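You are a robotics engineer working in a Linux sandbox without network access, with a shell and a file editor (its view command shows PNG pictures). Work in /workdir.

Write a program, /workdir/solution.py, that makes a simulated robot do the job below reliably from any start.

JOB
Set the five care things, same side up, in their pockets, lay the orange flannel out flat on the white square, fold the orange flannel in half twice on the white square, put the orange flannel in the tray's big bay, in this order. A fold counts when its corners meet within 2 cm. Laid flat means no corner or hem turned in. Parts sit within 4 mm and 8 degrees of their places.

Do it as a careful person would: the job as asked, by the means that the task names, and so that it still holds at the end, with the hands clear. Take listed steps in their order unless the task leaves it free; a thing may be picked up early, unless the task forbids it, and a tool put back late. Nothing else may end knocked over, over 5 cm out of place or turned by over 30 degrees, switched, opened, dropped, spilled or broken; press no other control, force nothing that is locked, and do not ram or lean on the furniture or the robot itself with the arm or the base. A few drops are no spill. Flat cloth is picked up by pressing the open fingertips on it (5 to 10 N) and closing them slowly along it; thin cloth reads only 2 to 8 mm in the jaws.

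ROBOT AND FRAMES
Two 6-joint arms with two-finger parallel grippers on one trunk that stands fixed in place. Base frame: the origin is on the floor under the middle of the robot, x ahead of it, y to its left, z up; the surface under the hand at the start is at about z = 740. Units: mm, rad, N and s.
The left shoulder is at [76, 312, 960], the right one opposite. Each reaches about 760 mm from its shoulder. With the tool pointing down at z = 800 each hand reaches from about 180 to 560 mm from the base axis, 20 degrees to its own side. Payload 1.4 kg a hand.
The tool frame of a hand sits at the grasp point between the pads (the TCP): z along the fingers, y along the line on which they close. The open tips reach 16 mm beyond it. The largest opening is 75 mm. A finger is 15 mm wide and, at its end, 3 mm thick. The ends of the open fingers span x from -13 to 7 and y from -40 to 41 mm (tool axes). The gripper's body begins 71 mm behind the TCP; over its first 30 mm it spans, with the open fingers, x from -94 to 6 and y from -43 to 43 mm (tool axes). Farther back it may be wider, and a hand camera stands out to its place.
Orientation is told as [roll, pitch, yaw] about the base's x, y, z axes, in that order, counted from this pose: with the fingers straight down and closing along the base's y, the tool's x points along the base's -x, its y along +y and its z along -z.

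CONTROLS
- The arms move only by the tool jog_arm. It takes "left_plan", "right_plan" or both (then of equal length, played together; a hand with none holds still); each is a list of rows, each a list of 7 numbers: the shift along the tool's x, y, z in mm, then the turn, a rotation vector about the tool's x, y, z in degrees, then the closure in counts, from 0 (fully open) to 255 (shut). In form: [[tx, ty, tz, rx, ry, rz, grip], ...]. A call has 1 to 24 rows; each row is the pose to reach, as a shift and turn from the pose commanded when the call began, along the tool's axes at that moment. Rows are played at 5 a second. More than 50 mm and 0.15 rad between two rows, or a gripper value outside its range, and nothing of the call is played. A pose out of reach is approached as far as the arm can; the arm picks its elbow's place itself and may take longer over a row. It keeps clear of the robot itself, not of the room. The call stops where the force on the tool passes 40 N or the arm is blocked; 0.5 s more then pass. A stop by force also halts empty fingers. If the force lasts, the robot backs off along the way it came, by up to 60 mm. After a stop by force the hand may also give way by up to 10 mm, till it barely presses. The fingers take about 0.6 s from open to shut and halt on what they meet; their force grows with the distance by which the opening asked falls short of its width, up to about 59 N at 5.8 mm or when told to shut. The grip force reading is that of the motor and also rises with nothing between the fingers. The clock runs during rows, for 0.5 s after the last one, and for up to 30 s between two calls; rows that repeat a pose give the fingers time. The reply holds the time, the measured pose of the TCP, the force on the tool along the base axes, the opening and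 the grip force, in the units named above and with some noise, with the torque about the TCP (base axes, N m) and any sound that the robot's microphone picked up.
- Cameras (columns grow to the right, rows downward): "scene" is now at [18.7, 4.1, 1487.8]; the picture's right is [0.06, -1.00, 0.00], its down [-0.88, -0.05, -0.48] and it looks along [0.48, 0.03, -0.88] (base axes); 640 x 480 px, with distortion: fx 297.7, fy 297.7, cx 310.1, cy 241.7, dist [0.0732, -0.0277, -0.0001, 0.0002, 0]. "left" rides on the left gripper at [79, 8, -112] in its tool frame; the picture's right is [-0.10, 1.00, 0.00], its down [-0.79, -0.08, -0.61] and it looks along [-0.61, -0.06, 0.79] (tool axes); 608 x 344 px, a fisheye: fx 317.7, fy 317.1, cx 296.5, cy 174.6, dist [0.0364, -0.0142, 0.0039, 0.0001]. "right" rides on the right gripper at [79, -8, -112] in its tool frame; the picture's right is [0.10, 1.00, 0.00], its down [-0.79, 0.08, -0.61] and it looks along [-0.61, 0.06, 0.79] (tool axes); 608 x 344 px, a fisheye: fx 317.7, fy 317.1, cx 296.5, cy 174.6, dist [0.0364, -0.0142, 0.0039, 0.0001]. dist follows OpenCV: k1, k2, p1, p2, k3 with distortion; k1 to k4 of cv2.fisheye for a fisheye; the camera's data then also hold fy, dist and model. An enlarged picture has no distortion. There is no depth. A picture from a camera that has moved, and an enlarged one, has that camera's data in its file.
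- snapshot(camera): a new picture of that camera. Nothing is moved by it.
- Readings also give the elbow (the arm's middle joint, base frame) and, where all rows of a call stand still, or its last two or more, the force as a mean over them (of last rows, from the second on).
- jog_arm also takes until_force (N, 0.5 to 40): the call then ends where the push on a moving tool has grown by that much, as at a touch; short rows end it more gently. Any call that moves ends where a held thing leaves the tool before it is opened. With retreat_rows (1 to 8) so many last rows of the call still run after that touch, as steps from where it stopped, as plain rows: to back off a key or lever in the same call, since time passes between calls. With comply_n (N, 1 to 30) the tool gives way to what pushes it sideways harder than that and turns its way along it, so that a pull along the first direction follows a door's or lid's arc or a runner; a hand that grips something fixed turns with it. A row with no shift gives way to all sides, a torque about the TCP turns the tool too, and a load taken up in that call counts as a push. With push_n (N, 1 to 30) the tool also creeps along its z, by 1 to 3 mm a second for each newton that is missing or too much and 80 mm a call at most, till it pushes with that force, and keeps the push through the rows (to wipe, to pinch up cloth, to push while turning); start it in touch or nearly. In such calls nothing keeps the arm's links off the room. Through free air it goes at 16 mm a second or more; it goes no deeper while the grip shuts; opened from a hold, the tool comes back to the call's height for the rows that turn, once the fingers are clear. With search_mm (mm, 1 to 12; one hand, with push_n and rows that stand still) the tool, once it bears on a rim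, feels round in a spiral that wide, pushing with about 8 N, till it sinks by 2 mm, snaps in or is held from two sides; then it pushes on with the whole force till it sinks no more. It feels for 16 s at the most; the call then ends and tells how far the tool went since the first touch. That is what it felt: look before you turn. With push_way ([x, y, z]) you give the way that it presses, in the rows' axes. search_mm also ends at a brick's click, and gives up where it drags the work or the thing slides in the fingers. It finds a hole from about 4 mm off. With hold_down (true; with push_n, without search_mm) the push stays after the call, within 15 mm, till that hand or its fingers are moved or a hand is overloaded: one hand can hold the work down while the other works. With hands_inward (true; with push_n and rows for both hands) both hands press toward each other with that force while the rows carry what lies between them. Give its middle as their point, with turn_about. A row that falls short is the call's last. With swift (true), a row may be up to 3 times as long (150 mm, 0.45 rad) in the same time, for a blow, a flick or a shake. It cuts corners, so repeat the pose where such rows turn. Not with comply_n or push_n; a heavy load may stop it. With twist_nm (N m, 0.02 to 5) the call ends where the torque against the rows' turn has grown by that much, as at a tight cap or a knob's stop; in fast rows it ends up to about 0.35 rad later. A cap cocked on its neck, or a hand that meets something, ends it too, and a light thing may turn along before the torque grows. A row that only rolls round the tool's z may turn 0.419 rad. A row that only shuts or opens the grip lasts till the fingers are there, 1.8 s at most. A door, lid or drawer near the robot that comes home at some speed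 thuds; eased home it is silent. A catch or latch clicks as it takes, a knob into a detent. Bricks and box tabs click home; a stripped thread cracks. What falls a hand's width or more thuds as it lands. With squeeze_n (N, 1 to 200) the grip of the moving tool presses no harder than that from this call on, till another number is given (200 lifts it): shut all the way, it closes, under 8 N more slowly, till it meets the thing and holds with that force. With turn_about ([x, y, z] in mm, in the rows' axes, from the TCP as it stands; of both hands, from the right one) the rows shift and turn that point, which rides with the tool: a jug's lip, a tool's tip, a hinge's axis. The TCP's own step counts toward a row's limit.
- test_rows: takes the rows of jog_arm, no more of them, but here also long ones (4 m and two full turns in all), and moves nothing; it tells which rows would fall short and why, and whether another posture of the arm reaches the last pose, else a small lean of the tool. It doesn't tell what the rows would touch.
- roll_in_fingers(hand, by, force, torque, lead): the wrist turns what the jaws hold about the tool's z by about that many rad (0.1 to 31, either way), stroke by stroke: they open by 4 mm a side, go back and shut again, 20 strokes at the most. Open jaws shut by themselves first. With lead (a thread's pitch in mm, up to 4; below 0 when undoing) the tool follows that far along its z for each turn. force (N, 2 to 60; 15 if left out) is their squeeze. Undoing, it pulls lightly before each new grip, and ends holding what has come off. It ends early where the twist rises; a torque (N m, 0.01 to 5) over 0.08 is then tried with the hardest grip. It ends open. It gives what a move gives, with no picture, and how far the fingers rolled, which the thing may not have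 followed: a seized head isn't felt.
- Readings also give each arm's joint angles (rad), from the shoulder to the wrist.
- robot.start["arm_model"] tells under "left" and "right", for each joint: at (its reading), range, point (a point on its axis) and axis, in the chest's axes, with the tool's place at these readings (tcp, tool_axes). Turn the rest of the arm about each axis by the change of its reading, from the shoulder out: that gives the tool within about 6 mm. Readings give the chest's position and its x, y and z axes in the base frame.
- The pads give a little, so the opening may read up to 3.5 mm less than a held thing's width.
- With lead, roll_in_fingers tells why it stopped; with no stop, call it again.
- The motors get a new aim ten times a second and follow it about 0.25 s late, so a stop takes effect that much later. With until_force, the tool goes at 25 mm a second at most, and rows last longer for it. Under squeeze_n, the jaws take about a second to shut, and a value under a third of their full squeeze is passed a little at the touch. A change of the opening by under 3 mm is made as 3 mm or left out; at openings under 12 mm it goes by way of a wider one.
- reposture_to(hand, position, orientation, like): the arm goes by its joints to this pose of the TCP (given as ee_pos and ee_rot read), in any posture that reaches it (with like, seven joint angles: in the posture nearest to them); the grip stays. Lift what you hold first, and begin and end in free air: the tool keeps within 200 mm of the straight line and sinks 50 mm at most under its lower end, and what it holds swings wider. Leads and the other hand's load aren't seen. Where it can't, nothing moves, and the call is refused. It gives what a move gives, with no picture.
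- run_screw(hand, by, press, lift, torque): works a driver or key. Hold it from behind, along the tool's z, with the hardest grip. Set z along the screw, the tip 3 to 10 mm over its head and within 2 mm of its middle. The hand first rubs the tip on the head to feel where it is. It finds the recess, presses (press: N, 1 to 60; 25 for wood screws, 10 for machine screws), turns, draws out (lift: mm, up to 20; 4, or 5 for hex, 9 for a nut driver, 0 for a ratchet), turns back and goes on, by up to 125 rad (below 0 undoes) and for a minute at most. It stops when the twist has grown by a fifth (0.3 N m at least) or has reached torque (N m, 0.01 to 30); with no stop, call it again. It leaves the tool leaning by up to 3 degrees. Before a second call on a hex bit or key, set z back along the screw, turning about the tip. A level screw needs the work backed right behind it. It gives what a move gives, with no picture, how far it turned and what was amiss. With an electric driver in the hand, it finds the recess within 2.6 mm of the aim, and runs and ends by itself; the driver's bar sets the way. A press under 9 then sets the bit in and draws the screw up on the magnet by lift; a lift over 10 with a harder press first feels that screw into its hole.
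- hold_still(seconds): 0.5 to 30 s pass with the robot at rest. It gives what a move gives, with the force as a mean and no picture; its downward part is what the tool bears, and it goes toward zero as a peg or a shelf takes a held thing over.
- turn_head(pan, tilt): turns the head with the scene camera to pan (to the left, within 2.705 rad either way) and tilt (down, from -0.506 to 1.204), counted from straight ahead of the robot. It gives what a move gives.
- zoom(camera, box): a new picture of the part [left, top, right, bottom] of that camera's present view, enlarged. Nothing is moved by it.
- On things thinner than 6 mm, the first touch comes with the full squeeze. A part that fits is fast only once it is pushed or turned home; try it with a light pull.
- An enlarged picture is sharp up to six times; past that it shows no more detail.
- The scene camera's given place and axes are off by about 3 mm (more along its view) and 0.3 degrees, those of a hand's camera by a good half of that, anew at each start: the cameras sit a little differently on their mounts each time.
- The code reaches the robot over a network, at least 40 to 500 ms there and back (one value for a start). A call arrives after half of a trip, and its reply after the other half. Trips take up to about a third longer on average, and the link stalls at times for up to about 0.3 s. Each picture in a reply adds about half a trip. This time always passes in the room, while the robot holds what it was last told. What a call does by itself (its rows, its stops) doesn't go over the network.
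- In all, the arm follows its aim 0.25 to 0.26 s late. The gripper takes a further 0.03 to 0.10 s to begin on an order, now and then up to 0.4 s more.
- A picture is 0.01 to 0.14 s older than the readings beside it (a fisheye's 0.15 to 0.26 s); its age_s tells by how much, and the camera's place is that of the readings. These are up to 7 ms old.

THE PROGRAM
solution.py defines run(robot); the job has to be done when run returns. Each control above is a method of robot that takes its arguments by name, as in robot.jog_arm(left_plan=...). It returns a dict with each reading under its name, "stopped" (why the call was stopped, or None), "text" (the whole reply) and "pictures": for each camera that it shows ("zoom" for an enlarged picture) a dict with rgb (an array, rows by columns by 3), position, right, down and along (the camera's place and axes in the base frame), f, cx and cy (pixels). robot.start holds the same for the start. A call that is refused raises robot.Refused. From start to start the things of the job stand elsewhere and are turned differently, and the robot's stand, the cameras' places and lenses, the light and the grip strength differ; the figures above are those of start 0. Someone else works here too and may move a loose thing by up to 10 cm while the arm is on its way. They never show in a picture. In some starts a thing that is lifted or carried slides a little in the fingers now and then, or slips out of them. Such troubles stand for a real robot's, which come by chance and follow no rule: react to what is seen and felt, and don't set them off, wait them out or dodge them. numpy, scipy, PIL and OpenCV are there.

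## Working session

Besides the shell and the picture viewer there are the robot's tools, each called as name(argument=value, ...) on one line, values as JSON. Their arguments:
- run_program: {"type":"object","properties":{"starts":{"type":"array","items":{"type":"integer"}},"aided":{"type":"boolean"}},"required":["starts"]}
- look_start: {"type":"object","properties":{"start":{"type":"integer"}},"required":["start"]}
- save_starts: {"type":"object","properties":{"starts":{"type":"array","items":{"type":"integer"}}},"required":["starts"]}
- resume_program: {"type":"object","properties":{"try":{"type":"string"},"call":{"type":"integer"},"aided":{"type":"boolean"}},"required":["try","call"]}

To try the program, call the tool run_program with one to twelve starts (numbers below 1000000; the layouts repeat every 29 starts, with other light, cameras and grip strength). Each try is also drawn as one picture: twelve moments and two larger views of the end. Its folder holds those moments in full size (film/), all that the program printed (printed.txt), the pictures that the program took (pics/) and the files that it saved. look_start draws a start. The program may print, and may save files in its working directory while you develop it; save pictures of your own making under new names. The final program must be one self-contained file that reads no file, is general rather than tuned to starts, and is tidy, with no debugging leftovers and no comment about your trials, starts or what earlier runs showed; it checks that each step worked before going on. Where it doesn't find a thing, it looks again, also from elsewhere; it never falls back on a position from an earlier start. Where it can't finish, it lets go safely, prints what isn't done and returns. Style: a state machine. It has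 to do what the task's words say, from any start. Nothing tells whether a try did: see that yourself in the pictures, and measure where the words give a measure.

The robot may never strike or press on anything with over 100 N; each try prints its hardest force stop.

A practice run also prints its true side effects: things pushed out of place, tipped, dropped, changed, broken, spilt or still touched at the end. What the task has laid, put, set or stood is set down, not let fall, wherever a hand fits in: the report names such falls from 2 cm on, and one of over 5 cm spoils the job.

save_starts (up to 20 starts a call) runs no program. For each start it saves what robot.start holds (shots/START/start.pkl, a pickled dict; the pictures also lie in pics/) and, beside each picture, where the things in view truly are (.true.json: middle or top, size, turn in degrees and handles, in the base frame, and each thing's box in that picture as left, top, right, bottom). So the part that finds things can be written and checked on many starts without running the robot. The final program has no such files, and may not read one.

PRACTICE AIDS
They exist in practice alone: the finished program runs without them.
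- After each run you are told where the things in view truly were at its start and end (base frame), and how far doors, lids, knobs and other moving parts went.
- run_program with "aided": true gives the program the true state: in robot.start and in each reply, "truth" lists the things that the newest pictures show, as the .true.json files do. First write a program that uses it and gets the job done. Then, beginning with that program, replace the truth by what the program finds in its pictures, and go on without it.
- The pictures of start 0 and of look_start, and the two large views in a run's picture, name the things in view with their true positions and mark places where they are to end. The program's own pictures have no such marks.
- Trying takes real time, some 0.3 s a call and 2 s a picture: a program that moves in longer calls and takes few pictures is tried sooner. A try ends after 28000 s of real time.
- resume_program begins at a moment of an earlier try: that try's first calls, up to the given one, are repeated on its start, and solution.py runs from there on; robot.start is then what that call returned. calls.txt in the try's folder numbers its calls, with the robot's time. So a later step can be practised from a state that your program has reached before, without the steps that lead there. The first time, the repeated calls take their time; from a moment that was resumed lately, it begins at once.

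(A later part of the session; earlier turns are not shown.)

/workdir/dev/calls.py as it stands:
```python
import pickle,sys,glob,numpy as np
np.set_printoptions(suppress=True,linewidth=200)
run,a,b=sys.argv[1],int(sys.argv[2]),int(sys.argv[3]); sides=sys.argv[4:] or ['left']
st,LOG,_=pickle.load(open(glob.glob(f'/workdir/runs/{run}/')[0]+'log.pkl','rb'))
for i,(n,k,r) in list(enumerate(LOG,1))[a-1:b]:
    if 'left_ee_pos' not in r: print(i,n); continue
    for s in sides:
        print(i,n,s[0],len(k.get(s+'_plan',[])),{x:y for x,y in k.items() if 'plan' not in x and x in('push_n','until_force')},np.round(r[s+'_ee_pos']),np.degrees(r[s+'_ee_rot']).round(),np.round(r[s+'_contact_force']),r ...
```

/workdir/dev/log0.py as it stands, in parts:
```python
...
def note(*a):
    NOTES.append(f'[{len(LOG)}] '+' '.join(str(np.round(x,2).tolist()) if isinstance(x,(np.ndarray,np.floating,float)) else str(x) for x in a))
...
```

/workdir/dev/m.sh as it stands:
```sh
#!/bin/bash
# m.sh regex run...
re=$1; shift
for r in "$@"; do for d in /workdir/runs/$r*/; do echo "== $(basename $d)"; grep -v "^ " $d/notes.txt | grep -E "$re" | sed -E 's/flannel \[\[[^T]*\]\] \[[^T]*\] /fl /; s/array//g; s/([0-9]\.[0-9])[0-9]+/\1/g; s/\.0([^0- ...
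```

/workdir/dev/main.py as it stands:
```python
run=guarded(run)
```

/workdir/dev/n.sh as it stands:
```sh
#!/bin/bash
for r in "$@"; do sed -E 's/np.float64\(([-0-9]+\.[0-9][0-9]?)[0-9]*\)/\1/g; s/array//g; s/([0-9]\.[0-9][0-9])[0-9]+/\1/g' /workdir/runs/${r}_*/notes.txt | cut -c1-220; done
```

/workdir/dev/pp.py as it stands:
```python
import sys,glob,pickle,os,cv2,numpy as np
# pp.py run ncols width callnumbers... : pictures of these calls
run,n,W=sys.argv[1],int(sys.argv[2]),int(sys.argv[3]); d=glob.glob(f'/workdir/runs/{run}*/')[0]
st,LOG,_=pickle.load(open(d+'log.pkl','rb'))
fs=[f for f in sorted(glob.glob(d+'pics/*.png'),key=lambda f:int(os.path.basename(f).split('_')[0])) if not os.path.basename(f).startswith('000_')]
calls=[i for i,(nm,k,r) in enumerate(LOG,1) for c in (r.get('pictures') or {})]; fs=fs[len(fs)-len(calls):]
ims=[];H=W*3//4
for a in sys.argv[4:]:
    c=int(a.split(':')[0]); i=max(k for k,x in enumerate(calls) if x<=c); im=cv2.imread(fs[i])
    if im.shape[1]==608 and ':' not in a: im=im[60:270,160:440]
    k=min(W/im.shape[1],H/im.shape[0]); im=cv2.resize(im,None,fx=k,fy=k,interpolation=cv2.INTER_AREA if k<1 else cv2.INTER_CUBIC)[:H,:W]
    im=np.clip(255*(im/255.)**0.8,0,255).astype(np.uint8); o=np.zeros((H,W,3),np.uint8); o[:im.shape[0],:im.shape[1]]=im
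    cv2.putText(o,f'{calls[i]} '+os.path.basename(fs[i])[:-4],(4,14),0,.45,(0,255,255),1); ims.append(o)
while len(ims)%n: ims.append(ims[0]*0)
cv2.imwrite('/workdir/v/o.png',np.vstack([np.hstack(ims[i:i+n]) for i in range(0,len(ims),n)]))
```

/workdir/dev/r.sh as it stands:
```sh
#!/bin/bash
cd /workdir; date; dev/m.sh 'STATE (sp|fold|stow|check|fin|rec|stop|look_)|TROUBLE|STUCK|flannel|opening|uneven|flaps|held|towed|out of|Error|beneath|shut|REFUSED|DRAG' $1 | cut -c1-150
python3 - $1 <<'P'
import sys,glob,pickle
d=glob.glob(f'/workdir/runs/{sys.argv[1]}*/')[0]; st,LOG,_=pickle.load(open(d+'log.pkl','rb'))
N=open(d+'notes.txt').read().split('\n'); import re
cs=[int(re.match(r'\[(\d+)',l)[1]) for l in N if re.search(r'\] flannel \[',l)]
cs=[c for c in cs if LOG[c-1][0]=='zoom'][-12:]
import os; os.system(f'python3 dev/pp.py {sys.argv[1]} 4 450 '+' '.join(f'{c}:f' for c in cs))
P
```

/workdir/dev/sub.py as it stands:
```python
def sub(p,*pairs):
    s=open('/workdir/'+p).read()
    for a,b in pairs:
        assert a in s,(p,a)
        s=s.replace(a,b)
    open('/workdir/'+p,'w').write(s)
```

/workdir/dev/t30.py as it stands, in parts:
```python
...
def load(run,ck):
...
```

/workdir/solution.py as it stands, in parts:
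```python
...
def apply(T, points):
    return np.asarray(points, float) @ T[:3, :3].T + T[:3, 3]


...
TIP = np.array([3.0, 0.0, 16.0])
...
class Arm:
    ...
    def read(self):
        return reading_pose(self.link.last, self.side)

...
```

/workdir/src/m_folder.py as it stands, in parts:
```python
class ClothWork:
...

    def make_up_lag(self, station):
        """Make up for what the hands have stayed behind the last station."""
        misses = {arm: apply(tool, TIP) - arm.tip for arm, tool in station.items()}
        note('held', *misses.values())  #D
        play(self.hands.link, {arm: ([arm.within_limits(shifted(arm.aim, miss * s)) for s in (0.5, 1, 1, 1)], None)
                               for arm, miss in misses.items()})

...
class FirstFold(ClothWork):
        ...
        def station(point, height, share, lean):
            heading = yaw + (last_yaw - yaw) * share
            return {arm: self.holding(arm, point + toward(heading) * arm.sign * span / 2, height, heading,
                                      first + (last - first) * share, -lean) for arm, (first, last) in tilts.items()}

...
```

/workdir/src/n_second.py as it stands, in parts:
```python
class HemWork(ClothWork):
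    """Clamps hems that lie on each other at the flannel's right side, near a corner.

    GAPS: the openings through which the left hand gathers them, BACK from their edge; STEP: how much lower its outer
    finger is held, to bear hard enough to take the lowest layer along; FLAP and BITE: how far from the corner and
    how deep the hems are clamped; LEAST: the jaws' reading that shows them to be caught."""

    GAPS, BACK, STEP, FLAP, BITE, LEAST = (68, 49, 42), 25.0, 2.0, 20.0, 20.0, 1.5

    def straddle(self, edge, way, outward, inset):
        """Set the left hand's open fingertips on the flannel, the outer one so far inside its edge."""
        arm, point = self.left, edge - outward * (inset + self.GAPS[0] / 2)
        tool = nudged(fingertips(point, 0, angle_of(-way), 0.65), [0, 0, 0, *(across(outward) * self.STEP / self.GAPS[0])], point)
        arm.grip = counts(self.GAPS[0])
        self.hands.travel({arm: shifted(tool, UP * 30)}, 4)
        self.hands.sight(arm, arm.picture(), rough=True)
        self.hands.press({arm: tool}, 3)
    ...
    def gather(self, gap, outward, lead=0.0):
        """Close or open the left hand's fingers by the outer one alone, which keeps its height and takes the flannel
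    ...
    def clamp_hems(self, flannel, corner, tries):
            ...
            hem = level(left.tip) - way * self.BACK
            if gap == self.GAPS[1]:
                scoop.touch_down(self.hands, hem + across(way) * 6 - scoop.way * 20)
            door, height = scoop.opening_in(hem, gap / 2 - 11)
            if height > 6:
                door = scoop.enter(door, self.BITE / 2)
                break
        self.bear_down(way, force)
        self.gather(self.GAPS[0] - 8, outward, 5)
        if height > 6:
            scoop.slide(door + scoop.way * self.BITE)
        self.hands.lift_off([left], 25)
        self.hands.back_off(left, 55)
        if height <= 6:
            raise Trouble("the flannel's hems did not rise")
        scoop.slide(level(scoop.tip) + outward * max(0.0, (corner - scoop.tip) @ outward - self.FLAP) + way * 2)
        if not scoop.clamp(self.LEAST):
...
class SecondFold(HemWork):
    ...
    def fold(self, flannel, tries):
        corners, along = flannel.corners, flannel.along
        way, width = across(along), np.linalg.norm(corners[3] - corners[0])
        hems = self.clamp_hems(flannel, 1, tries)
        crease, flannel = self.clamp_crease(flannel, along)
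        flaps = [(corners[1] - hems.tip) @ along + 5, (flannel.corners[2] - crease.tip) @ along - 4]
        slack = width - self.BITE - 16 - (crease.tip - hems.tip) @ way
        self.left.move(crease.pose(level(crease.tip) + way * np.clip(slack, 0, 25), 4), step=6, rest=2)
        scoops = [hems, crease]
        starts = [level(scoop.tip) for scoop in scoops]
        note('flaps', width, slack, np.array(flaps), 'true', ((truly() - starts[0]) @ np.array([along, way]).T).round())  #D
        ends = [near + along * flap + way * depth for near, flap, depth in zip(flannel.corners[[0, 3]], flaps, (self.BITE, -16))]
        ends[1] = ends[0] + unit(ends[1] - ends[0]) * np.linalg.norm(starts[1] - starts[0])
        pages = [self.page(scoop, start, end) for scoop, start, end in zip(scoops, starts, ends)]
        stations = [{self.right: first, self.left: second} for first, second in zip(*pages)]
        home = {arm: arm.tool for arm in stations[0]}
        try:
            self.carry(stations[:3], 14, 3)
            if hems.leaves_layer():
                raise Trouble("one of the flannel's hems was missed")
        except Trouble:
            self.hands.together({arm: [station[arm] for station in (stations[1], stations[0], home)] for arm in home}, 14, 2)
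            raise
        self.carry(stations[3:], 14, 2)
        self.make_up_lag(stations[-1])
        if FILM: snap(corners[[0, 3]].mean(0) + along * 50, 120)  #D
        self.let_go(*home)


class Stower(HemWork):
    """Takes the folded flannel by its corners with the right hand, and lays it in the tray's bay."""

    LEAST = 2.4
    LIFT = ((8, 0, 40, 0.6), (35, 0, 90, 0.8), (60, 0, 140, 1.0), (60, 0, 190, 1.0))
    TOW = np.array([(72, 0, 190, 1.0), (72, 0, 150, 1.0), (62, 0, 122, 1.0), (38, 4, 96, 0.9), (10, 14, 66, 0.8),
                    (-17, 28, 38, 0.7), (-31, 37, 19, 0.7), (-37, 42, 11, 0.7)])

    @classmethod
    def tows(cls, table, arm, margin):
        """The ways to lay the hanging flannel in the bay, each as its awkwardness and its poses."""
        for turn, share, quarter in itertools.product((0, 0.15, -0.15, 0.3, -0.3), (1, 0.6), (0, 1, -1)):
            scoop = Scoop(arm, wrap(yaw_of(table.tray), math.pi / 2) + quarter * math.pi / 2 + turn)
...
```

```bash
cd /workdir; dev/r.sh 159 >/dev/null; dev/n.sh 159 | grep -v -E 'borne|pressed|sight|page'
```

```text
[0] resumed 154_start116/ck_fold_once.pkl 0.0
[0] STATE examine 623.2
[2] flannel [[267.0, 47.0], [517.0, 40.0], [520.0, 294.0], [268.0, 300.0]] [1, -2, 1, -1, 3, -3] 250 TRUE [[265, 43], [518, 36], [520, 294], [266, 298]]
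[2] STATE spread 623.2
[2] checkpoint spread 2
[2] STATE fold_once 623.2
[5] corners right [[0.1, 4.1], [2.7, 2.3]]
[6] corners left [[1.8, 1.7], [-0.5, 1.4]]
[11] pinched 6.1 6.2 None
[12] shut right 2.2 58.2 None
[13] shut left 2.2 56.5 None
[15] corners right [[-6.4, 1.0], [6.0, 3.5]]
[15] uneven 1.78 [109.92, 111.70] 2.2
[16] corners left [[-3.7, 1.6], [-1.5, 2.3]]
[16] uneven -2.25 [104.70, 102.45] 2.2
[17] hang 2.2 2.2
[22] STATE examine 668.3
[29] flannel [[318.0, 44.0], [440.0, 38.0], [436.0, 293.0], [312.0, 301.0]] [131, -3, 128, -5, 81, 65] 176 TRUE1 gaps [1, -4] [1, -3] at [[438.0, 39.0, 741.0], [435.0, 296.0, 741.0]]
[29] STATE fold_again 681.0
[29] checkpoint fold_again 29
[29] swing 3 1 -1.0 -0.92 [392.0, 197.14, 740.0]
[36] STATE examine 711.2
[43] flannel [[264.0, 147.0], [518.0, 133.0], [528.0, 255.0], [278.0, 271.0]] [-2, 130, 2, 127, 71, 80] 179 TRUE1 gaps [-2, -1] [-3, -1] at [[264.0, 144.0, 741.0], [522.0, 131.0, 741.0]]
[43] STATE fold_again 725.1
[54] gathered 48.0 [483.29, 158.35, 740.86] [3.1, 2.8, 12.6] None
[58] opening 6.0 5.64 [-14.0, 2.0, 1.5, 1.5, 1.5, 1.5, 2.0, 2.5, 3.5, 4.5, 5.5, 6.0, 5.0, 2.5, 1.0, 0.5, 0.0, -0.5, -0.5] 22.37
[62] gathered 42.1 [481.06, 157.96, 740.5] [-0.4, 0.9, 13.8] None
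[63] opening 4.0 10.45 [-14.0, 2.5, 3.5, 3.0, 3.5, 3.0, 3.0, 3.5, 5.0, 7.5, 12.0, 11.0, 4.5, 1.5, 0.5, 0.0, 0.0, 0.0, -0.5] 20.73
[64] slid None 4.66 0.39 -0.86 [-2.22, -3.54, 3.46]
[65] slid None 4.66 0.76 -2.49 [-1.82, -4.45, 3.83]
[66] gathered 59.8 [480.92, 157.15, 741.51] [-4.7, 2.2, 15.9] None
[67] slid None 4.66 0.34 -2.19 [-1.88, -5.59, 4.43]
[70] slid None 4.66 3.33 4.46 [-5.09, -2.36, 4.51]
[72] shut right 2.5 58.7 None
[75] flannel [[275.0, 141.0], [503.0, 141.0], [534.0, 259.0], [285.0, 268.0]] [25, 129, 3, 125, 72, 104] 177 TRUE1 gaps [0, -2] [3, -8] at [[272.0, 140.0, 741.0], [523.0, 142.0, 754.0]]
[78] slid None 1.67 -0.49 -1.15 [0.72, 4.02, 2.04]
[80] shut left 2.4 58.9 None
[81] flaps 124.65 10.63 [28.23, 11.41] true [[-223.0, -37.0], [-223.0, -39.0], [31.0, -29.0], [27.0, -21.0]]
[83] beneath 0.0 2.5
[85] held [-2.97, -6.79, -3.79] [-2.0, 5.99, -1.31]
[87] STATE examine 817.0
[94] flannel [[283.0, 106.0], [400.0, 132.0], [364.0, 247.0], [249.0, 221.0]] [131, 131, 134, 132, 193, 181] 127 TRUE2 max 11 rel [-1, -3] [-2, -9] [-6, 1] at [282.0, 110.0, 741.0]
[94] STATE stow 832.9
[94] checkpoint stow 94
[95] tray [550.68, -188.05] 153.11 0.91
[95] tow 0.3 10
[105] gathered 48.2 [321.63, 134.11, 742.33] [-4.4, 1.6, 13.7] None
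[109] opening 10.0 9.0 [-0.5, -0.5, 0.0, 0.0, 0.5, 1.0, 1.5, 2.0, 2.5, 3.5, 5.0, 8.5, 12.0, 4.5, 1.0, 0.5, 0.0, 0.5, 5.0] 26.89
[110] slid None 5.34 -0.43 0.57 [0.07, -2.52, 3.22]
[111] slid None 5.34 -1.5 0.32 [0.91, -4.21, 4.39]
[112] gathered 60.0 [323.76, 132.98, 743.84] [1.0, 2.3, 10.9] None
[113] slid None 5.34 -1.31 -0.85 [1.25, -4.83, 4.26]
[116] slid None 5.34 1.44 -8.91 [5.04, -1.89, 3.57]
[118] shut right 3.8 59.3 None
[122] beneath 0.0 3.8
[127] held [-6.32, -6.51, -1.56]
[128] towed [0.09, 0.78, 1.12] [3.39, 0.54, 2.64]
[129] STATE examine 910.3
[133] flannel [[514.0, -240.0], [628.0, -301.0], [684.0, -193.0], [572.0, -126.0]] [122, 130, 122, 124, 180, 172] 133 TRUE2 max 18 rel [-3, 0] [-17, -4] [-13, 0] at [522.0, -234.0, 746.0]
[133] STATE check_bay 915.0
[134] tray [550.67, -188.09] 153.09 0.89
[134] out of bay [0.0, 0.0, 0.0]
[134] STATE look 915.0
[134] Traceback (most recent call last):
  File "solution.py", line 2705, in run
    try: body(robot)
         ~~~~^^^^^^^
  File "solution.py", line 3010, in run
    j.run(j.examine)
    ~~~~~^^^^^^^^^^^
  File "solution.py", line 2824, in run
    stage(self, state)  #D
    ~~~~~^^^^^^^^^^^^^
  File "solution.py", line 2791, in stage
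    if n in STOP: raise Halt(n)
                  ^^^^^^^^^^^^^
<run_path>.Halt: look
```

View /workdir/v/o.png

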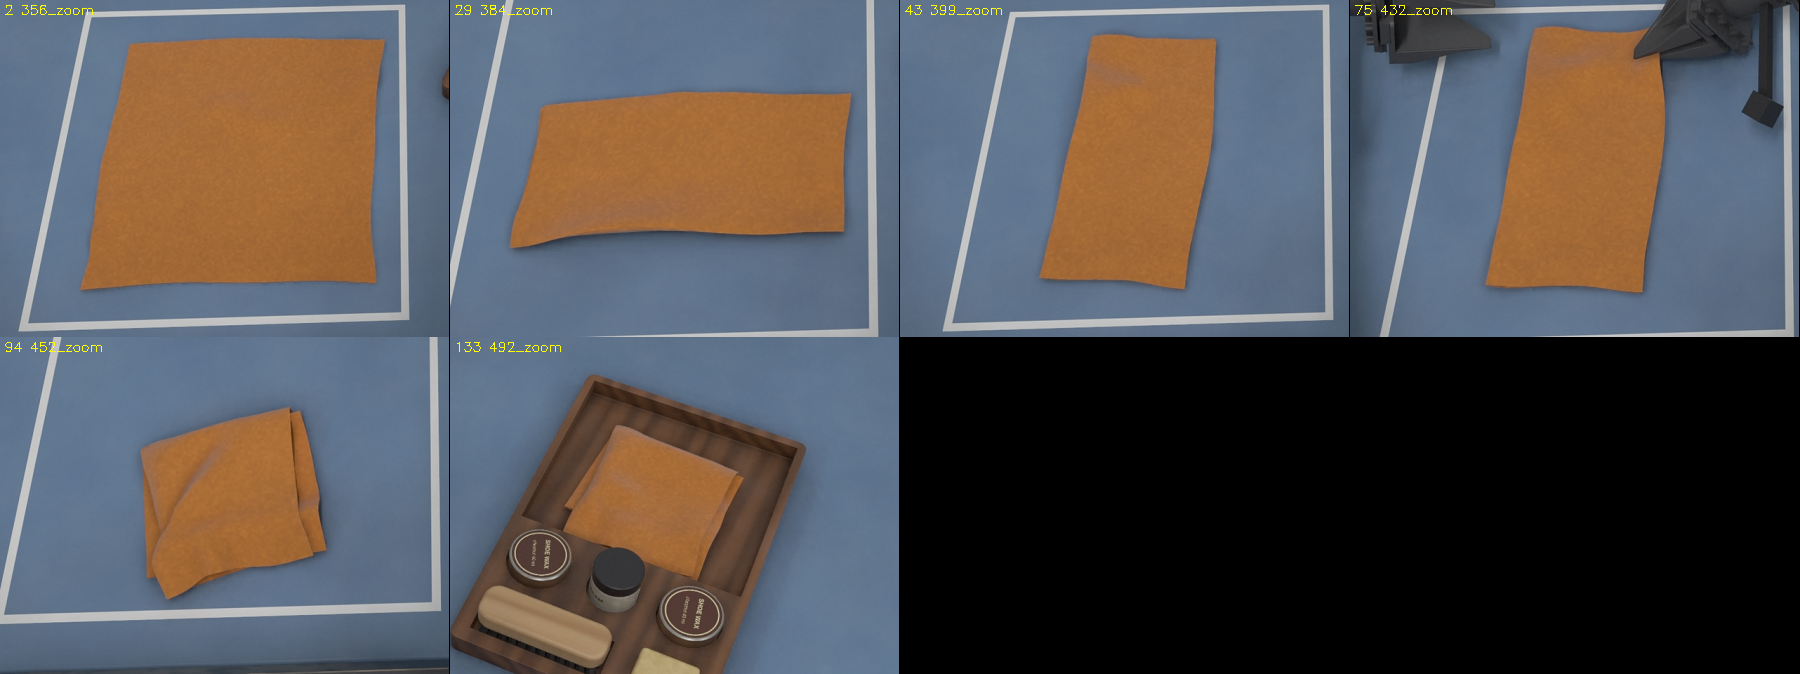

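```bash
cd /workdir; dev/n.sh 159 | grep -E 'page'; python3 dev/calls.py 159_start116 80 92 right; python3 dev/calls.py 159_start116 80 92 left; for r in 150_start128 149_start128; do dev/n.sh ${r:0:3} | grep -E 'page|held|flaps|TRUE' | cut -c1-200; done; awk '{printf "%s:%s ", $1, $2}' runs/159_start116/calls.txt | tr ' ' '\n' | tail -140 | tr '\n' ' '
```

```text
[81] page right 0.0 0.0 0
[81] page right 0.0 0.0 0.1
[81] page left 0.0 0.0 0
[81] page left 0.25 0.9 0.1
80 jog_arm r 0 {} [497. 159. 752.] [63. -3. -3.] [-1. -1.  4.] 2.5 
81 jog_arm r 0 {} [497. 160. 752.] [63. -3. -3.] [1. 1. 3.] 2.5 
82 jog_arm r 15 {} [459. 159. 800.] [ 66. -39.  10.] [ 2.  2. -0.] 2.5 
83 snapshot
84 jog_arm r 24 {} [359. 159. 826.] [-59. -58. 149.] [ 2.  2. -1.] 2.4 
85 jog_arm r 23 {} [304. 162. 765.] [ -63.    4. -178.] [-0.  1.  2.] 2.4 
86 jog_arm r 4 {} [298. 158. 765.] [ -63.    4. -177.] [1. 4. 2.] 2.4 
87 jog_arm r 10 {} [299. 114. 790.] [ -61.    3. -178.] [-0.  0. -2.] 20.4 
88 jog_arm r 24 {} [ 443. -425.  854.] [-11. -19.  40.] [ 0. -1. -1.] 20.4 
89 jog_arm r 13 {} [ 220. -566.  944.] [ -2.   0. -31.] [-0.  0. -1.] 20.4 
90 reposture_to r 0 {} [ 222. -569.  955.] [ -2.  -0. -31.] [-1.  2. -0.] 20.4 
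91 jog_arm r 0 {} [ 222. -568.  956.] [ -2.   0. -31.] [-0.  1. -0.] 20.4 
92 reposture_to r 0 {} [ 222. -568.  956.] [ -2.   0. -31.] [-1.  1. -0.] 20.4 
80 jog_arm l 3 {} [520. 255. 762.] [-65.   5.  16.] [2. 1. 1.] 2.4 
81 jog_arm l 4 {} [521. 261. 765.] [-64.   5.  15.] [-2. -4.  1.] 2.4 
82 jog_arm l 15 {} [472. 259. 825.] [-70. -36.   1.] [ 1.  0. -2.] 2.4 
83 snapshot
84 jog_arm l 24 {} [355. 252. 848.] [  29.  -73. -102.] [ 0. -1. -0.] 2.5 
85 jog_arm l 23 {} [290. 242. 767.] [  32.  -40. -117.] [-1. -2.  2.] 2.4 
86 jog_arm l 4 {} [286. 245. 767.] [  32.  -41. -118.] [-0. -4.  2.] 2.4 
87 jog_arm l 10 {} [272. 285. 807.] [  21.  -44. -100.] [-0. -1.  0.] 22.9 
88 jog_arm l 0 {} [266. 282. 807.] [ 19. -45. -99.] [-1. -1. -1.] 22.9 
89 jog_arm l 0 {} [266. 282. 807.] [ 19. -45. -99.] [-2. -0. -0.] 22.9 
90 reposture_to l 0 {} [266. 282. 807.] [ 19. -45. -99.] [ 1. -0. -1.] 22.9 
91 jog_arm l 22 {} [232. 554. 954.] [-3.  2. 37.] [-2. -1. -1.] 22.9 
92 reposture_to l 0 {} [234. 554. 955.] [-3.  1. 37.] [-0. -2. -1.] 22.9 
[2] flannel [[317.0, -31.0], [439.0, -37.0], [436.0, 218.0], [311.0, 224.0]] [130, -3, 127, -3, 80, 65] 177 TRUE1 gaps [-3, -5] [1, -4] at [[444.0, -32.0, 741.0], [438.0, 225.0, 741.0]]
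[16] flannel [[270.0, 62.0], [520.0, 60.0], [532.0, 184.0], [274.0, 186.0]] [3, 128, -6, 127, 68, 80] 179 TRUE1 gaps [-5, 3] [-5, -2] at [[271.0, 63.0, 741.0], [529.0, 62.0, 741.0]]
[50] flannel [[276.0, 59.0], [530.0, 84.0], [529.0, 192.0], [278.0, 185.0]] [-3, 144, 0, 127, 70, 85] 175 TRUE1 gaps [-4, 2] [-3, -2] at [[276.0, 61.0, 741.0], [529.0, 75.0, 755.0]]
[57] flaps 124.68 7.48 [32.82, 11.69] true [[-214.0, -33.0], [-218.0, -31.0], [36.0, -19.0], [39.0, -17.0]]
[57] page right 0.0 0.0 0
[57] page right 0.0 0.0 0
[57] page left 0.0 0.0 0
[57] page left 0.2 0.8 0.1
[61] held [2.1, -2.82, 2.27] [1.4, 8.13, -3.83]
[63] snap TRUE2 max 20 rel [-4, 2] [7, 2] [-2, 8] at [276.0, 60.0, 742.0]
[72] flannel [[272.0, 58.0], [400.0, 57.0], [385.0, 186.0], [270.0, 179.0]] [124, 122, 137, 131, 186, 178] 125 TRUE2 max 9 rel [-4, 2] [5, 1] [1, 3] at [277.0, 56.0, 741.0]
[99] flannel [[288.0, 55.0], [407.0, 51.0], [392.0, 178.0], [272.0, 171.0]] [133, 124, 132, 135, 195, 176] 122 TRUE2 max 21 rel [-21, 1] [-13, -3] [-14, -1] at [305.0, 54.0, 755.0]
[131] flannel [[303.0, 43.0], [422.0, 55.0], [392.0, 180.0], [275.0, 160.0]] [132, 123, 133, 132, 193, 175] 123 TRUE2 max 22 rel [-22, -3] [-16, -5] [-16, -3] at [321.0, 46.0, 755.0]
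[168] snap TRUE2 max 33 rel [-30, -9] [-27, -9] [-24, -9] at [325.0, 123.0, 938.0]
[172] snap TRUE2 max 32 rel [-5, 30] [-6, 26] [-5, 23] at [609.0, -261.0, 838.0]
[173] held [-17.65, -0.46, -8.7]
[175] snap TRUE2 max 31 rel [-3, 29] [-4, 26] [-3, 22] at [560.0, -220.0, 773.0]
[184] flannel [[523.0, -318.0], [651.0, -320.0], [650.0, -195.0], [526.0, -197.0]] [124, 127, 128, 131, 180, 180] 123 TRUE2 max 30 rel [-5, 29] [-6, 24] [-7, 20] at [526.0, -220.0, 750.0]
[2] flannel [[317.0, -31.0], [439.0, -37.0], [436.0, 218.0], [311.0, 224.0]] [130, -3, 127, -3, 80, 65] 177 TRUE1 gaps [-3, -5] [1, -4] at [[444.0, -32.0, 741.0], [438.0, 225.0, 741.0]]
[16] flannel [[270.0, 63.0], [520.0, 59.0], [533.0, 183.0], [275.0, 188.0]] [2, 127, -6, 127, 67, 79] 179 TRUE1 gaps [-4, 2] [-5, -2] at [[271.0, 64.0, 741.0], [530.0, 61.0, 741.0]]
[50] flannel [[279.0, 59.0], [530.0, 61.0], [538.0, 183.0], [283.0, 183.0]] [1, 129, -3, 128, 69, 81] 179 TRUE1 gaps [-4, 2] [-2, -2] at [[280.0, 60.0, 741.0], [536.0, 62.0, 741.0]]
[102] flannel [[290.0, 54.0], [538.0, 79.0], [545.0, 192.0], [290.0, 180.0]] [3, 139, -3, 127, 67, 88] 176 TRUE1 gaps [-3, 2] [11, -22] at [[291.0, 55.0, 741.0], [525.0, 91.0, 742.0]]
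[110] flaps 124.36 1.76 [31.5, 15.38] true [[-211.0, -31.0], [-214.0, -29.0], [34.0, -17.0], [23.0, 5.0]]
[110] page right 0.0 0.0 0
[110] page right 0.0 0.1 0
[110] page left 0.0 0.0 0
[110] page left 0.1 0.7 0.1
[116] held [2.21, -3.44, -0.25] [4.04, 5.47, -2.74]
[118] snap TRUE2 max 37 rel [-3, 2] [12, 6] [17, 30] at [289.0, 56.0, 741.0]
[127] flannel [[285.0, 57.0], [411.0, 52.0], [405.0, 176.0], [291.0, 181.0]] [126, 128, 138, 128, 187, 180] 124 TRUE2 max 32 rel [-4, 2] [6, 4] [13, 25] at [289.0, 56.0, 741.0]
[165] snap TRUE2 max 23 rel [-10, -1] [-6, 1] [7, 9] at [293.0, 141.0, 934.0]
[169] snap TRUE2 max 23 rel [-1, 8] [2, 2] [9, -10] at [612.0, -243.0, 834.0]
[170] held [-16.46, 0.03, -6.61]
[172] snap TRUE2 max 22 rel [0, 7] [2, 1] [7, -10] at [560.0, -201.0, 768.0]
[177] flannel [[529.0, -317.0], [661.0, -326.0], [663.0, -202.0], [535.0, -199.0]] [119, 128, 123, 134, 179, 178] 123 TRUE2 max 26 rel [-2, 10] [0, 5] [10, -6] at [533.0, -205.0, 750.0]
301:615.7 302:616.7 303:622.2 304:623.2 305:623.4 306:623.8 307:624.1 308:624.5 309:630.2 310:631.8 311:632.0 312:632.4 313:634.4 314:636.8 315:638.7 316:641.0 317:644.3 318:645.8 319:647.3 320:648.9 321:649.1 322:649.5 323:652.5 324:656.1 325:662.0 326:663.9 327:666.2 328:668.3 329:672.0 330:673.0 331:678.7 332:680.1 333:681.0 334:681.2 335:681.6 336:687.0 337:692.6 338:696.1 339:699.3 340:704.9 341:709.5 342:711.2 343:715.5 344:716.5 345:722.0 346:724.2 347:725.1 348:725.4 349:725.7 350:731.5 351:733.0 352:733.3 353:735.2 354:737.5 355:738.6 356:739.8 357:740.9 358:742.0 359:743.2 360:745.1 361:750.7 362:753.0 363:755.4 364:755.6 365:756.8 366:758.0 367:759.1 368:761.6 369:761.8 370:764.1 371:766.2 372:768.2 373:769.9 374:771.4 375:773.0 376:775.3 377:778.4 378:779.9 379:784.3 380:784.5 381:784.9 382:786.7 383:789.1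 384:792.0 385:794.6 386:795.9 387:797.4 388:801.4 389:801.6 390:807.4 391:812.7 392:814.2 393:817.0 394:822.5 395:825.9 396:826.8 397:832.0 398:832.9 399:833.2 400:833.5 401:833.9 402:839.8 403:841.3 404:841.5 405:843.5 406:845.8 407:846.9 408:848.1 409:849.2 410:850.3 411:852.3 412:857.8 413:860.2 414:862.5 415:862.7 416:865.0 417:867.4 418:869.3 419:871.0 420:872.6 421:874.1 422:876.0 423:878.6 424:880.1 425:884.7 426:885.6 427:887.8 428:888.0 429:891.5 430:897.0 431:898.4 432:901.7 433:906.1 434:907.6 435:910.3 436:914.1 437:915.0 438:915.3 439:915.6 440:916.0 
```

```bash
cd /workdir; python3 - <<'E'
import pickle,numpy as np,re
for run in ('159_start116',):
    st,LG,_=pickle.load(open(f'runs/{run}/log.pkl','rb'))
    t=st['time_s']; out=[]
    for i,(n,k,r) in enumerate(LG,1):
        if 'time_s' in r:
            rows=max(len(k.get('left_plan') or []),len(k.get('right_plan') or []))
            out.append(f"{i}:{n[:3]}{'L' if k.get('left_plan') else ''}{'R' if k.get('right_plan') else ''}{rows or ''}{'p' if 'push_n' in k else ''}={r['time_s']-t:.1f}"); t=r['time_s']
        else: out.append(f'{i}:{n[:4]}')
    print(' '.join(out))
E
```

```text
1:snap 2:zoom 3:jogLR24=6.4 4:jogLR4=1.6 5:snap 6:snap 7:jogR6=2.6 8:jogR8p=2.4 9:jogL6=1.9 10:jogL8p=2.3 11:jogLR9=3.3 12:jogR3=1.5 13:jogL3=1.5 14:jogLR4=1.6 15:snap 16:snap 17:jogLR11=3.6 18:jogLR14=3.6 19:jogLR24=5.9 20:jogLR6=1.9 21:jogLR6=2.3 22:jogLR6=2.1 23:jogL15=3.7 24:rep=1.0 25:jogR24=5.7 26:jogR3=1.4 27:rep=0.9 28:snap 29:zoom 30:jogL20=6.0 31:jogR24=5.6 32:jogR14=3.5 33:jogLR12p=3.2 34:jogLR24p=5.6 35:jogLR19p=4.6 36:jogLR6=1.7 37:jogL18=4.3 38:rep=1.0 39:jogR24=5.5 40:jogR7=2.2 41:rep=0.9 42:snap 43:zoom 44:jogL24=6.4 45:jogL4=1.5 46:snap 47:jogL5=2.2 48:jogL8p=2.3 49:jogL2=1.1 50:jogL2=1.2 51:jogL2=1.1 52:jogL2=1.1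 53:jogL2=1.2 54:jogL6=1.9 55:jogR24=5.6 56:jogR8=2.3 57:jogR8p=2.4 58:snap 59:jogL2=1.4 60:jogL2=1.2 61:jogL2=1.1 62:jogL6=2.5 63:snap 64:jogR7p=2.5 65:jogR7p=2.1 66:jogL6=2.0 67:jogR5p=1.7 68:jogL4=1.5 69:jogL4=1.6 70:jogR8p=2.3 71:jogR9=3.1 72:jogR3=1.5 73:jogL18=4.4 74:snap 75:zoom 76:jogL5=2.4 77:jogL8p=2.4 78:jogL11p=2.9 79:jogL9=2.6 80:jogL3=1.3 81:jogL4=1.5 82:jogLR15=4.0 83:snap 84:jogLR24=6.0 85:jogLR23=5.3 86:jogLR4=1.5 87:jogLR10=2.8 88:jogR24=5.5 89:jogR13=3.4 90:rep=0.9 91:jogL22=5.2 92:rep=0.9 93:snap 94:zoom 95:zoom 96:jogL24=6.9 97:jogL4=1.5 98:snap 99:jogL5=2.2 100:jogL8p=2.3 101:jogL2=1.1 102:jogL2=1.2 103:jogL2=1.1 104:jogL2=1.1 105:jogL6=2.0 106:jogR24=5.5 107:jogR8=2.4 108:jogR8p=2.3 109:snap 110:jogR7p=2.5 111:jogR8p=2.4 112:jogL6=1.9 113:jogR5p=1.7 114:jogL4=1.6 115:jogL4=1.5 116:jogR6p=1.9 117:jogR9=2.6 118:jogR3=1.5 119:jogL19=4.6 120:rep=0.9 121:jogR7=2.2 122:snap 123:jogR13=3.7 124:jogR24=5.5 125:jogR3=1.4 126:jogR13=3.3 127:jogR18=4.4 128:jogR4=1.5 129:jogR10=2.7 130:jogR15=3.8 131:rep=0.9 132:snap 133:zoom 134:zoom
```

```bash
cd /workdir; ls -l --time-style=full-iso runs/159_start116/*.pkl runs/159_start116/solution.py | awk '{print $7,$9}'; cat > /tmp/e.py <<'E'
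exec(open('/workdir/dev/sub.py').read())
sub('src/m_folder.py',('''    def make_up_lag(self, station):
        """Make up for what the hands have stayed behind the last station."""
        misses = {arm: apply(tool, TIP) - arm.tip for arm, tool in station.items()}
        note('held', *misses.values())  #D
''','''    def make_up_lag(self, station, ease=False):
        """Make up for what the hands have stayed behind the last station; with ease, they come to bear on nothing."""
        misses = {arm: apply(tool, TIP) - arm.tip for arm, tool in station.items()}
        note('held', *misses.values())  #D
        if ease:
            misses = {arm: np.array([*miss[:2], abs(miss[2]) + 1.5]) for arm, miss in misses.items()}
'''))
sub('src/n_second.py',("self.make_up_lag(stations[-1])","self.make_up_lag(stations[-1], ease=True)"),
("near + along * flap + way * depth for","near + along * (flap + 3) + way * depth for"),
("self.gather(self.GAPS[0] - 8, outward, 5)","self.gather(self.GAPS[0] - 8, outward, self.LEAD)"),
("""    finger is held, to bear hard enough to take the lowest layer along; FLAP and BITE: how far from the corner and
    how deep the hems are clamped; LEAST: the jaws' reading that shows them to be caught.\"\"\"

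    GAPS, BACK, STEP, FLAP, BITE, LEAST = (68, 49, 42), 25.0, 2.0, 20.0, 20.0, 1.5
""","""    finger is held, to bear hard enough to take the lowest layer along; LEAD: how much farther out that finger is told
    to go as it lets the hems out again; FLAP and BITE: how far from the corner and how deep the hems are clamped;
    LEAST: the jaws' reading that shows them to be caught.\"\"\"

    GAPS, BACK, STEP, LEAD, FLAP, BITE, LEAST = (68, 49, 42), 25.0, 2.0, 5.0, 20.0, 20.0, 1.5
"""),
("    LEAST = 2.4\n","    LEAD, LEAST = 2.0, 2.4\n"))
E
python3 /tmp/e.py; dev/mk.sh dev/log0.py src/z_main.py dev/main.py; python3 -c "import solution"
```

```text
02:04:33.604409202 runs/159_start116/ck_fold_again.pkl
02:02:14.269750087 runs/159_start116/ck_spread.pkl
02:11:27.933766166 runs/159_start116/ck_stow.pkl
02:16:04.642819243 runs/159_start116/log.pkl
02:02:10.911321188 runs/159_start116/solution.py
```

run_program(starts=[123])

```text
start 123: the program ran to its end; ended at 671 s after 315 calls; force stops 0; side effects: none; picture: runs/160_start123/film.png
truly, at the start (base frame, mm): wooden care tray middle [425.0, -212.0, 751.0], turned 88.0 degrees; small wax tin middle [415.0, 315.0, 753.0], turned 136.0 degrees; crepe eraser middle [466.0, -430.0, 754.0], turned 151.0 degrees; small wax tin middle [615.0, -171.0, 753.0], turned -17.0 degrees; cream jar middle [647.0, 378.0, 764.0], turned -6.0 degrees; welt brush middle [440.0, 446.0, 758.0], turned 92.0 degrees; orange flannel middle [541.0, 135.0, 749.0], its own corners [[448.0, 49.0, 741.0], [583.0, -20.0, 743.0], [638.0, 222.0, 741.0], [496.0, 286.0, 741.0]], 57% lying open; white square top [397.0, 130.0, 740.0], turned -90.0 degrees; tray's big bay top [423.0, -278.0, 745.0], turned 88.0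 degrees
truly, at the end (base frame, mm): wooden care tray middle [426.0, -210.0, 751.0], turned 88.0 degrees; small wax tin middle [358.0, -142.0, 762.0], turned 78.0 degrees; crepe eraser middle [362.0, -74.0, 763.0], turned -92.0 degrees; small wax tin middle [498.0, -147.0, 762.0], turned -13.0 degrees; cream jar middle [428.0, -143.0, 773.0], turned -64.0 degrees; welt brush middle [469.0, -78.0, 767.0], turned 88.0 degrees; orange flannel middle [401.0, 82.0, 742.0], its own corners [[271.0, 26.0, 741.0], [267.0, 28.0, 743.0], [523.0, 18.0, 742.0], [527.0, 19.0, 741.0]], 52% lying open; white square top [397.0, 130.0, 740.0], turned -90.0 degrees; tray's big bay top [424.0, -276.0, 745.0], turned 88.0 degrees
Not done: fold the flannel again; put the flannel in the bay; put the tray back (the flannel can't be turned).
```

```bash
cd /workdir; cat > dev/s.sh <<'E'
#!/bin/bash
cd /workdir; dev/r.sh $1 >/dev/null; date; dev/n.sh $1 | grep -E 'STATE (sp|fold|stow|check|fin|stop|look_)|TROUBLE|STUCK|flannel|opening|uneven|flaps|held|towed|out of|Error|beneath|shut|REFUSED|DRAG|stretch|gathered|slid' | cut -c1-190;  ls -l --time-style=full-iso runs/$1_*/*.pkl runs/$1_*/solution.py | awk '{print substr($7,1,8),$9}' | sort | sed 's/runs.*\///' | tr '\n' ' '
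E
chmod +x dev/s.sh; dev/s.sh 160
```

```text
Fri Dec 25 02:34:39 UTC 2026
[0] STATE find 0.0
[163] flannel [[445.0, 51.0], [578.0, -17.0], [630.0, 223.0], [491.0, 285.0]] [103, 7, 99, 13, 103, 42] 186 
[163] STATE spread 301.3
[177] flannel [[270.0, 20.0], [524.0, 20.0], [506.0, 273.0], [259.0, 261.0]] [-2, -2, 5, 11, 11, -2] 248 
[177] STATE spread 337.5
[177] stretch [0, 2] 10.59
[190] flannel [[270.0, 17.0], [524.0, 19.0], [509.0, 275.0], [259.0, 261.0]] [-2, -5, 2, 8, 4, -2] 249 
[190] STATE spread 367.7
[190] stretch [0, 3] 8.17
[204] flannel [[271.0, 14.0], [524.0, 20.0], [509.0, 275.0], [258.0, 265.0]] [-2, -3, 1, 1, 3, -5] 250 
[204] STATE spread 399.2
[204] STATE fold_once 399.2
[214] shut right 2.0 58.4 None
[215] shut left 2.2 58.0 None
[217] uneven 1.84 [108.24, 110.08] 2.0
[218] uneven -0.54 [104.27, 103.74] 2.2
[230] flannel [[317.0, 4.0], [441.0, -0.0], [438.0, 255.0], [312.0, 262.0]] [128, -3, 126, -6, 78, 64] 177 
[230] STATE fold_again 450.4
[245] flannel [[267.0, 33.0], [518.0, 17.0], [532.0, 141.0], [276.0, 158.0]] [1, 128, -4, 127, 71, 77] 179 
[245] STATE fold_again 492.2
[259] flannel [[268.0, 31.0], [518.0, 19.0], [529.0, 142.0], [275.0, 156.0]] [1, 128, -3, 126, 72, 77] 179 
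[259] STATE fold_again 528.2
[273] flannel [[268.0, 29.0], [517.0, 19.0], [527.0, 143.0], [274.0, 155.0]] [3, 127, -1, 126, 73, 78] 179 
[273] STATE fold_again 563.7
[287] flannel [[267.0, 28.0], [517.0, 19.0], [529.0, 142.0], [272.0, 153.0]] [2, 128, -5, 127, 71, 77] 179 
[287] STATE fold_again 599.2
[301] flannel [[264.0, 29.0], [519.0, 21.0], [527.0, 144.0], [272.0, 153.0]] [-3, 128, -3, 128, 70, 77] 179 
[301] STATE fold_again 634.7
[315] flannel [[264.0, 29.0], [518.0, 20.0], [526.0, 145.0], [272.0, 153.0]] [-2, 128, -2, 128, 70, 77] 179 
[315] STATE fold_again 670.4
[315] STUCK the flannel can't be turned
[315] STATE stop 670.4
02:19:45 solution.py 02:25:47 ck_spread.pkl 02:27:49 ck_fold_once.pkl 02:29:21 ck_fold_again.pkl 02:34:16 log.pkl 
```

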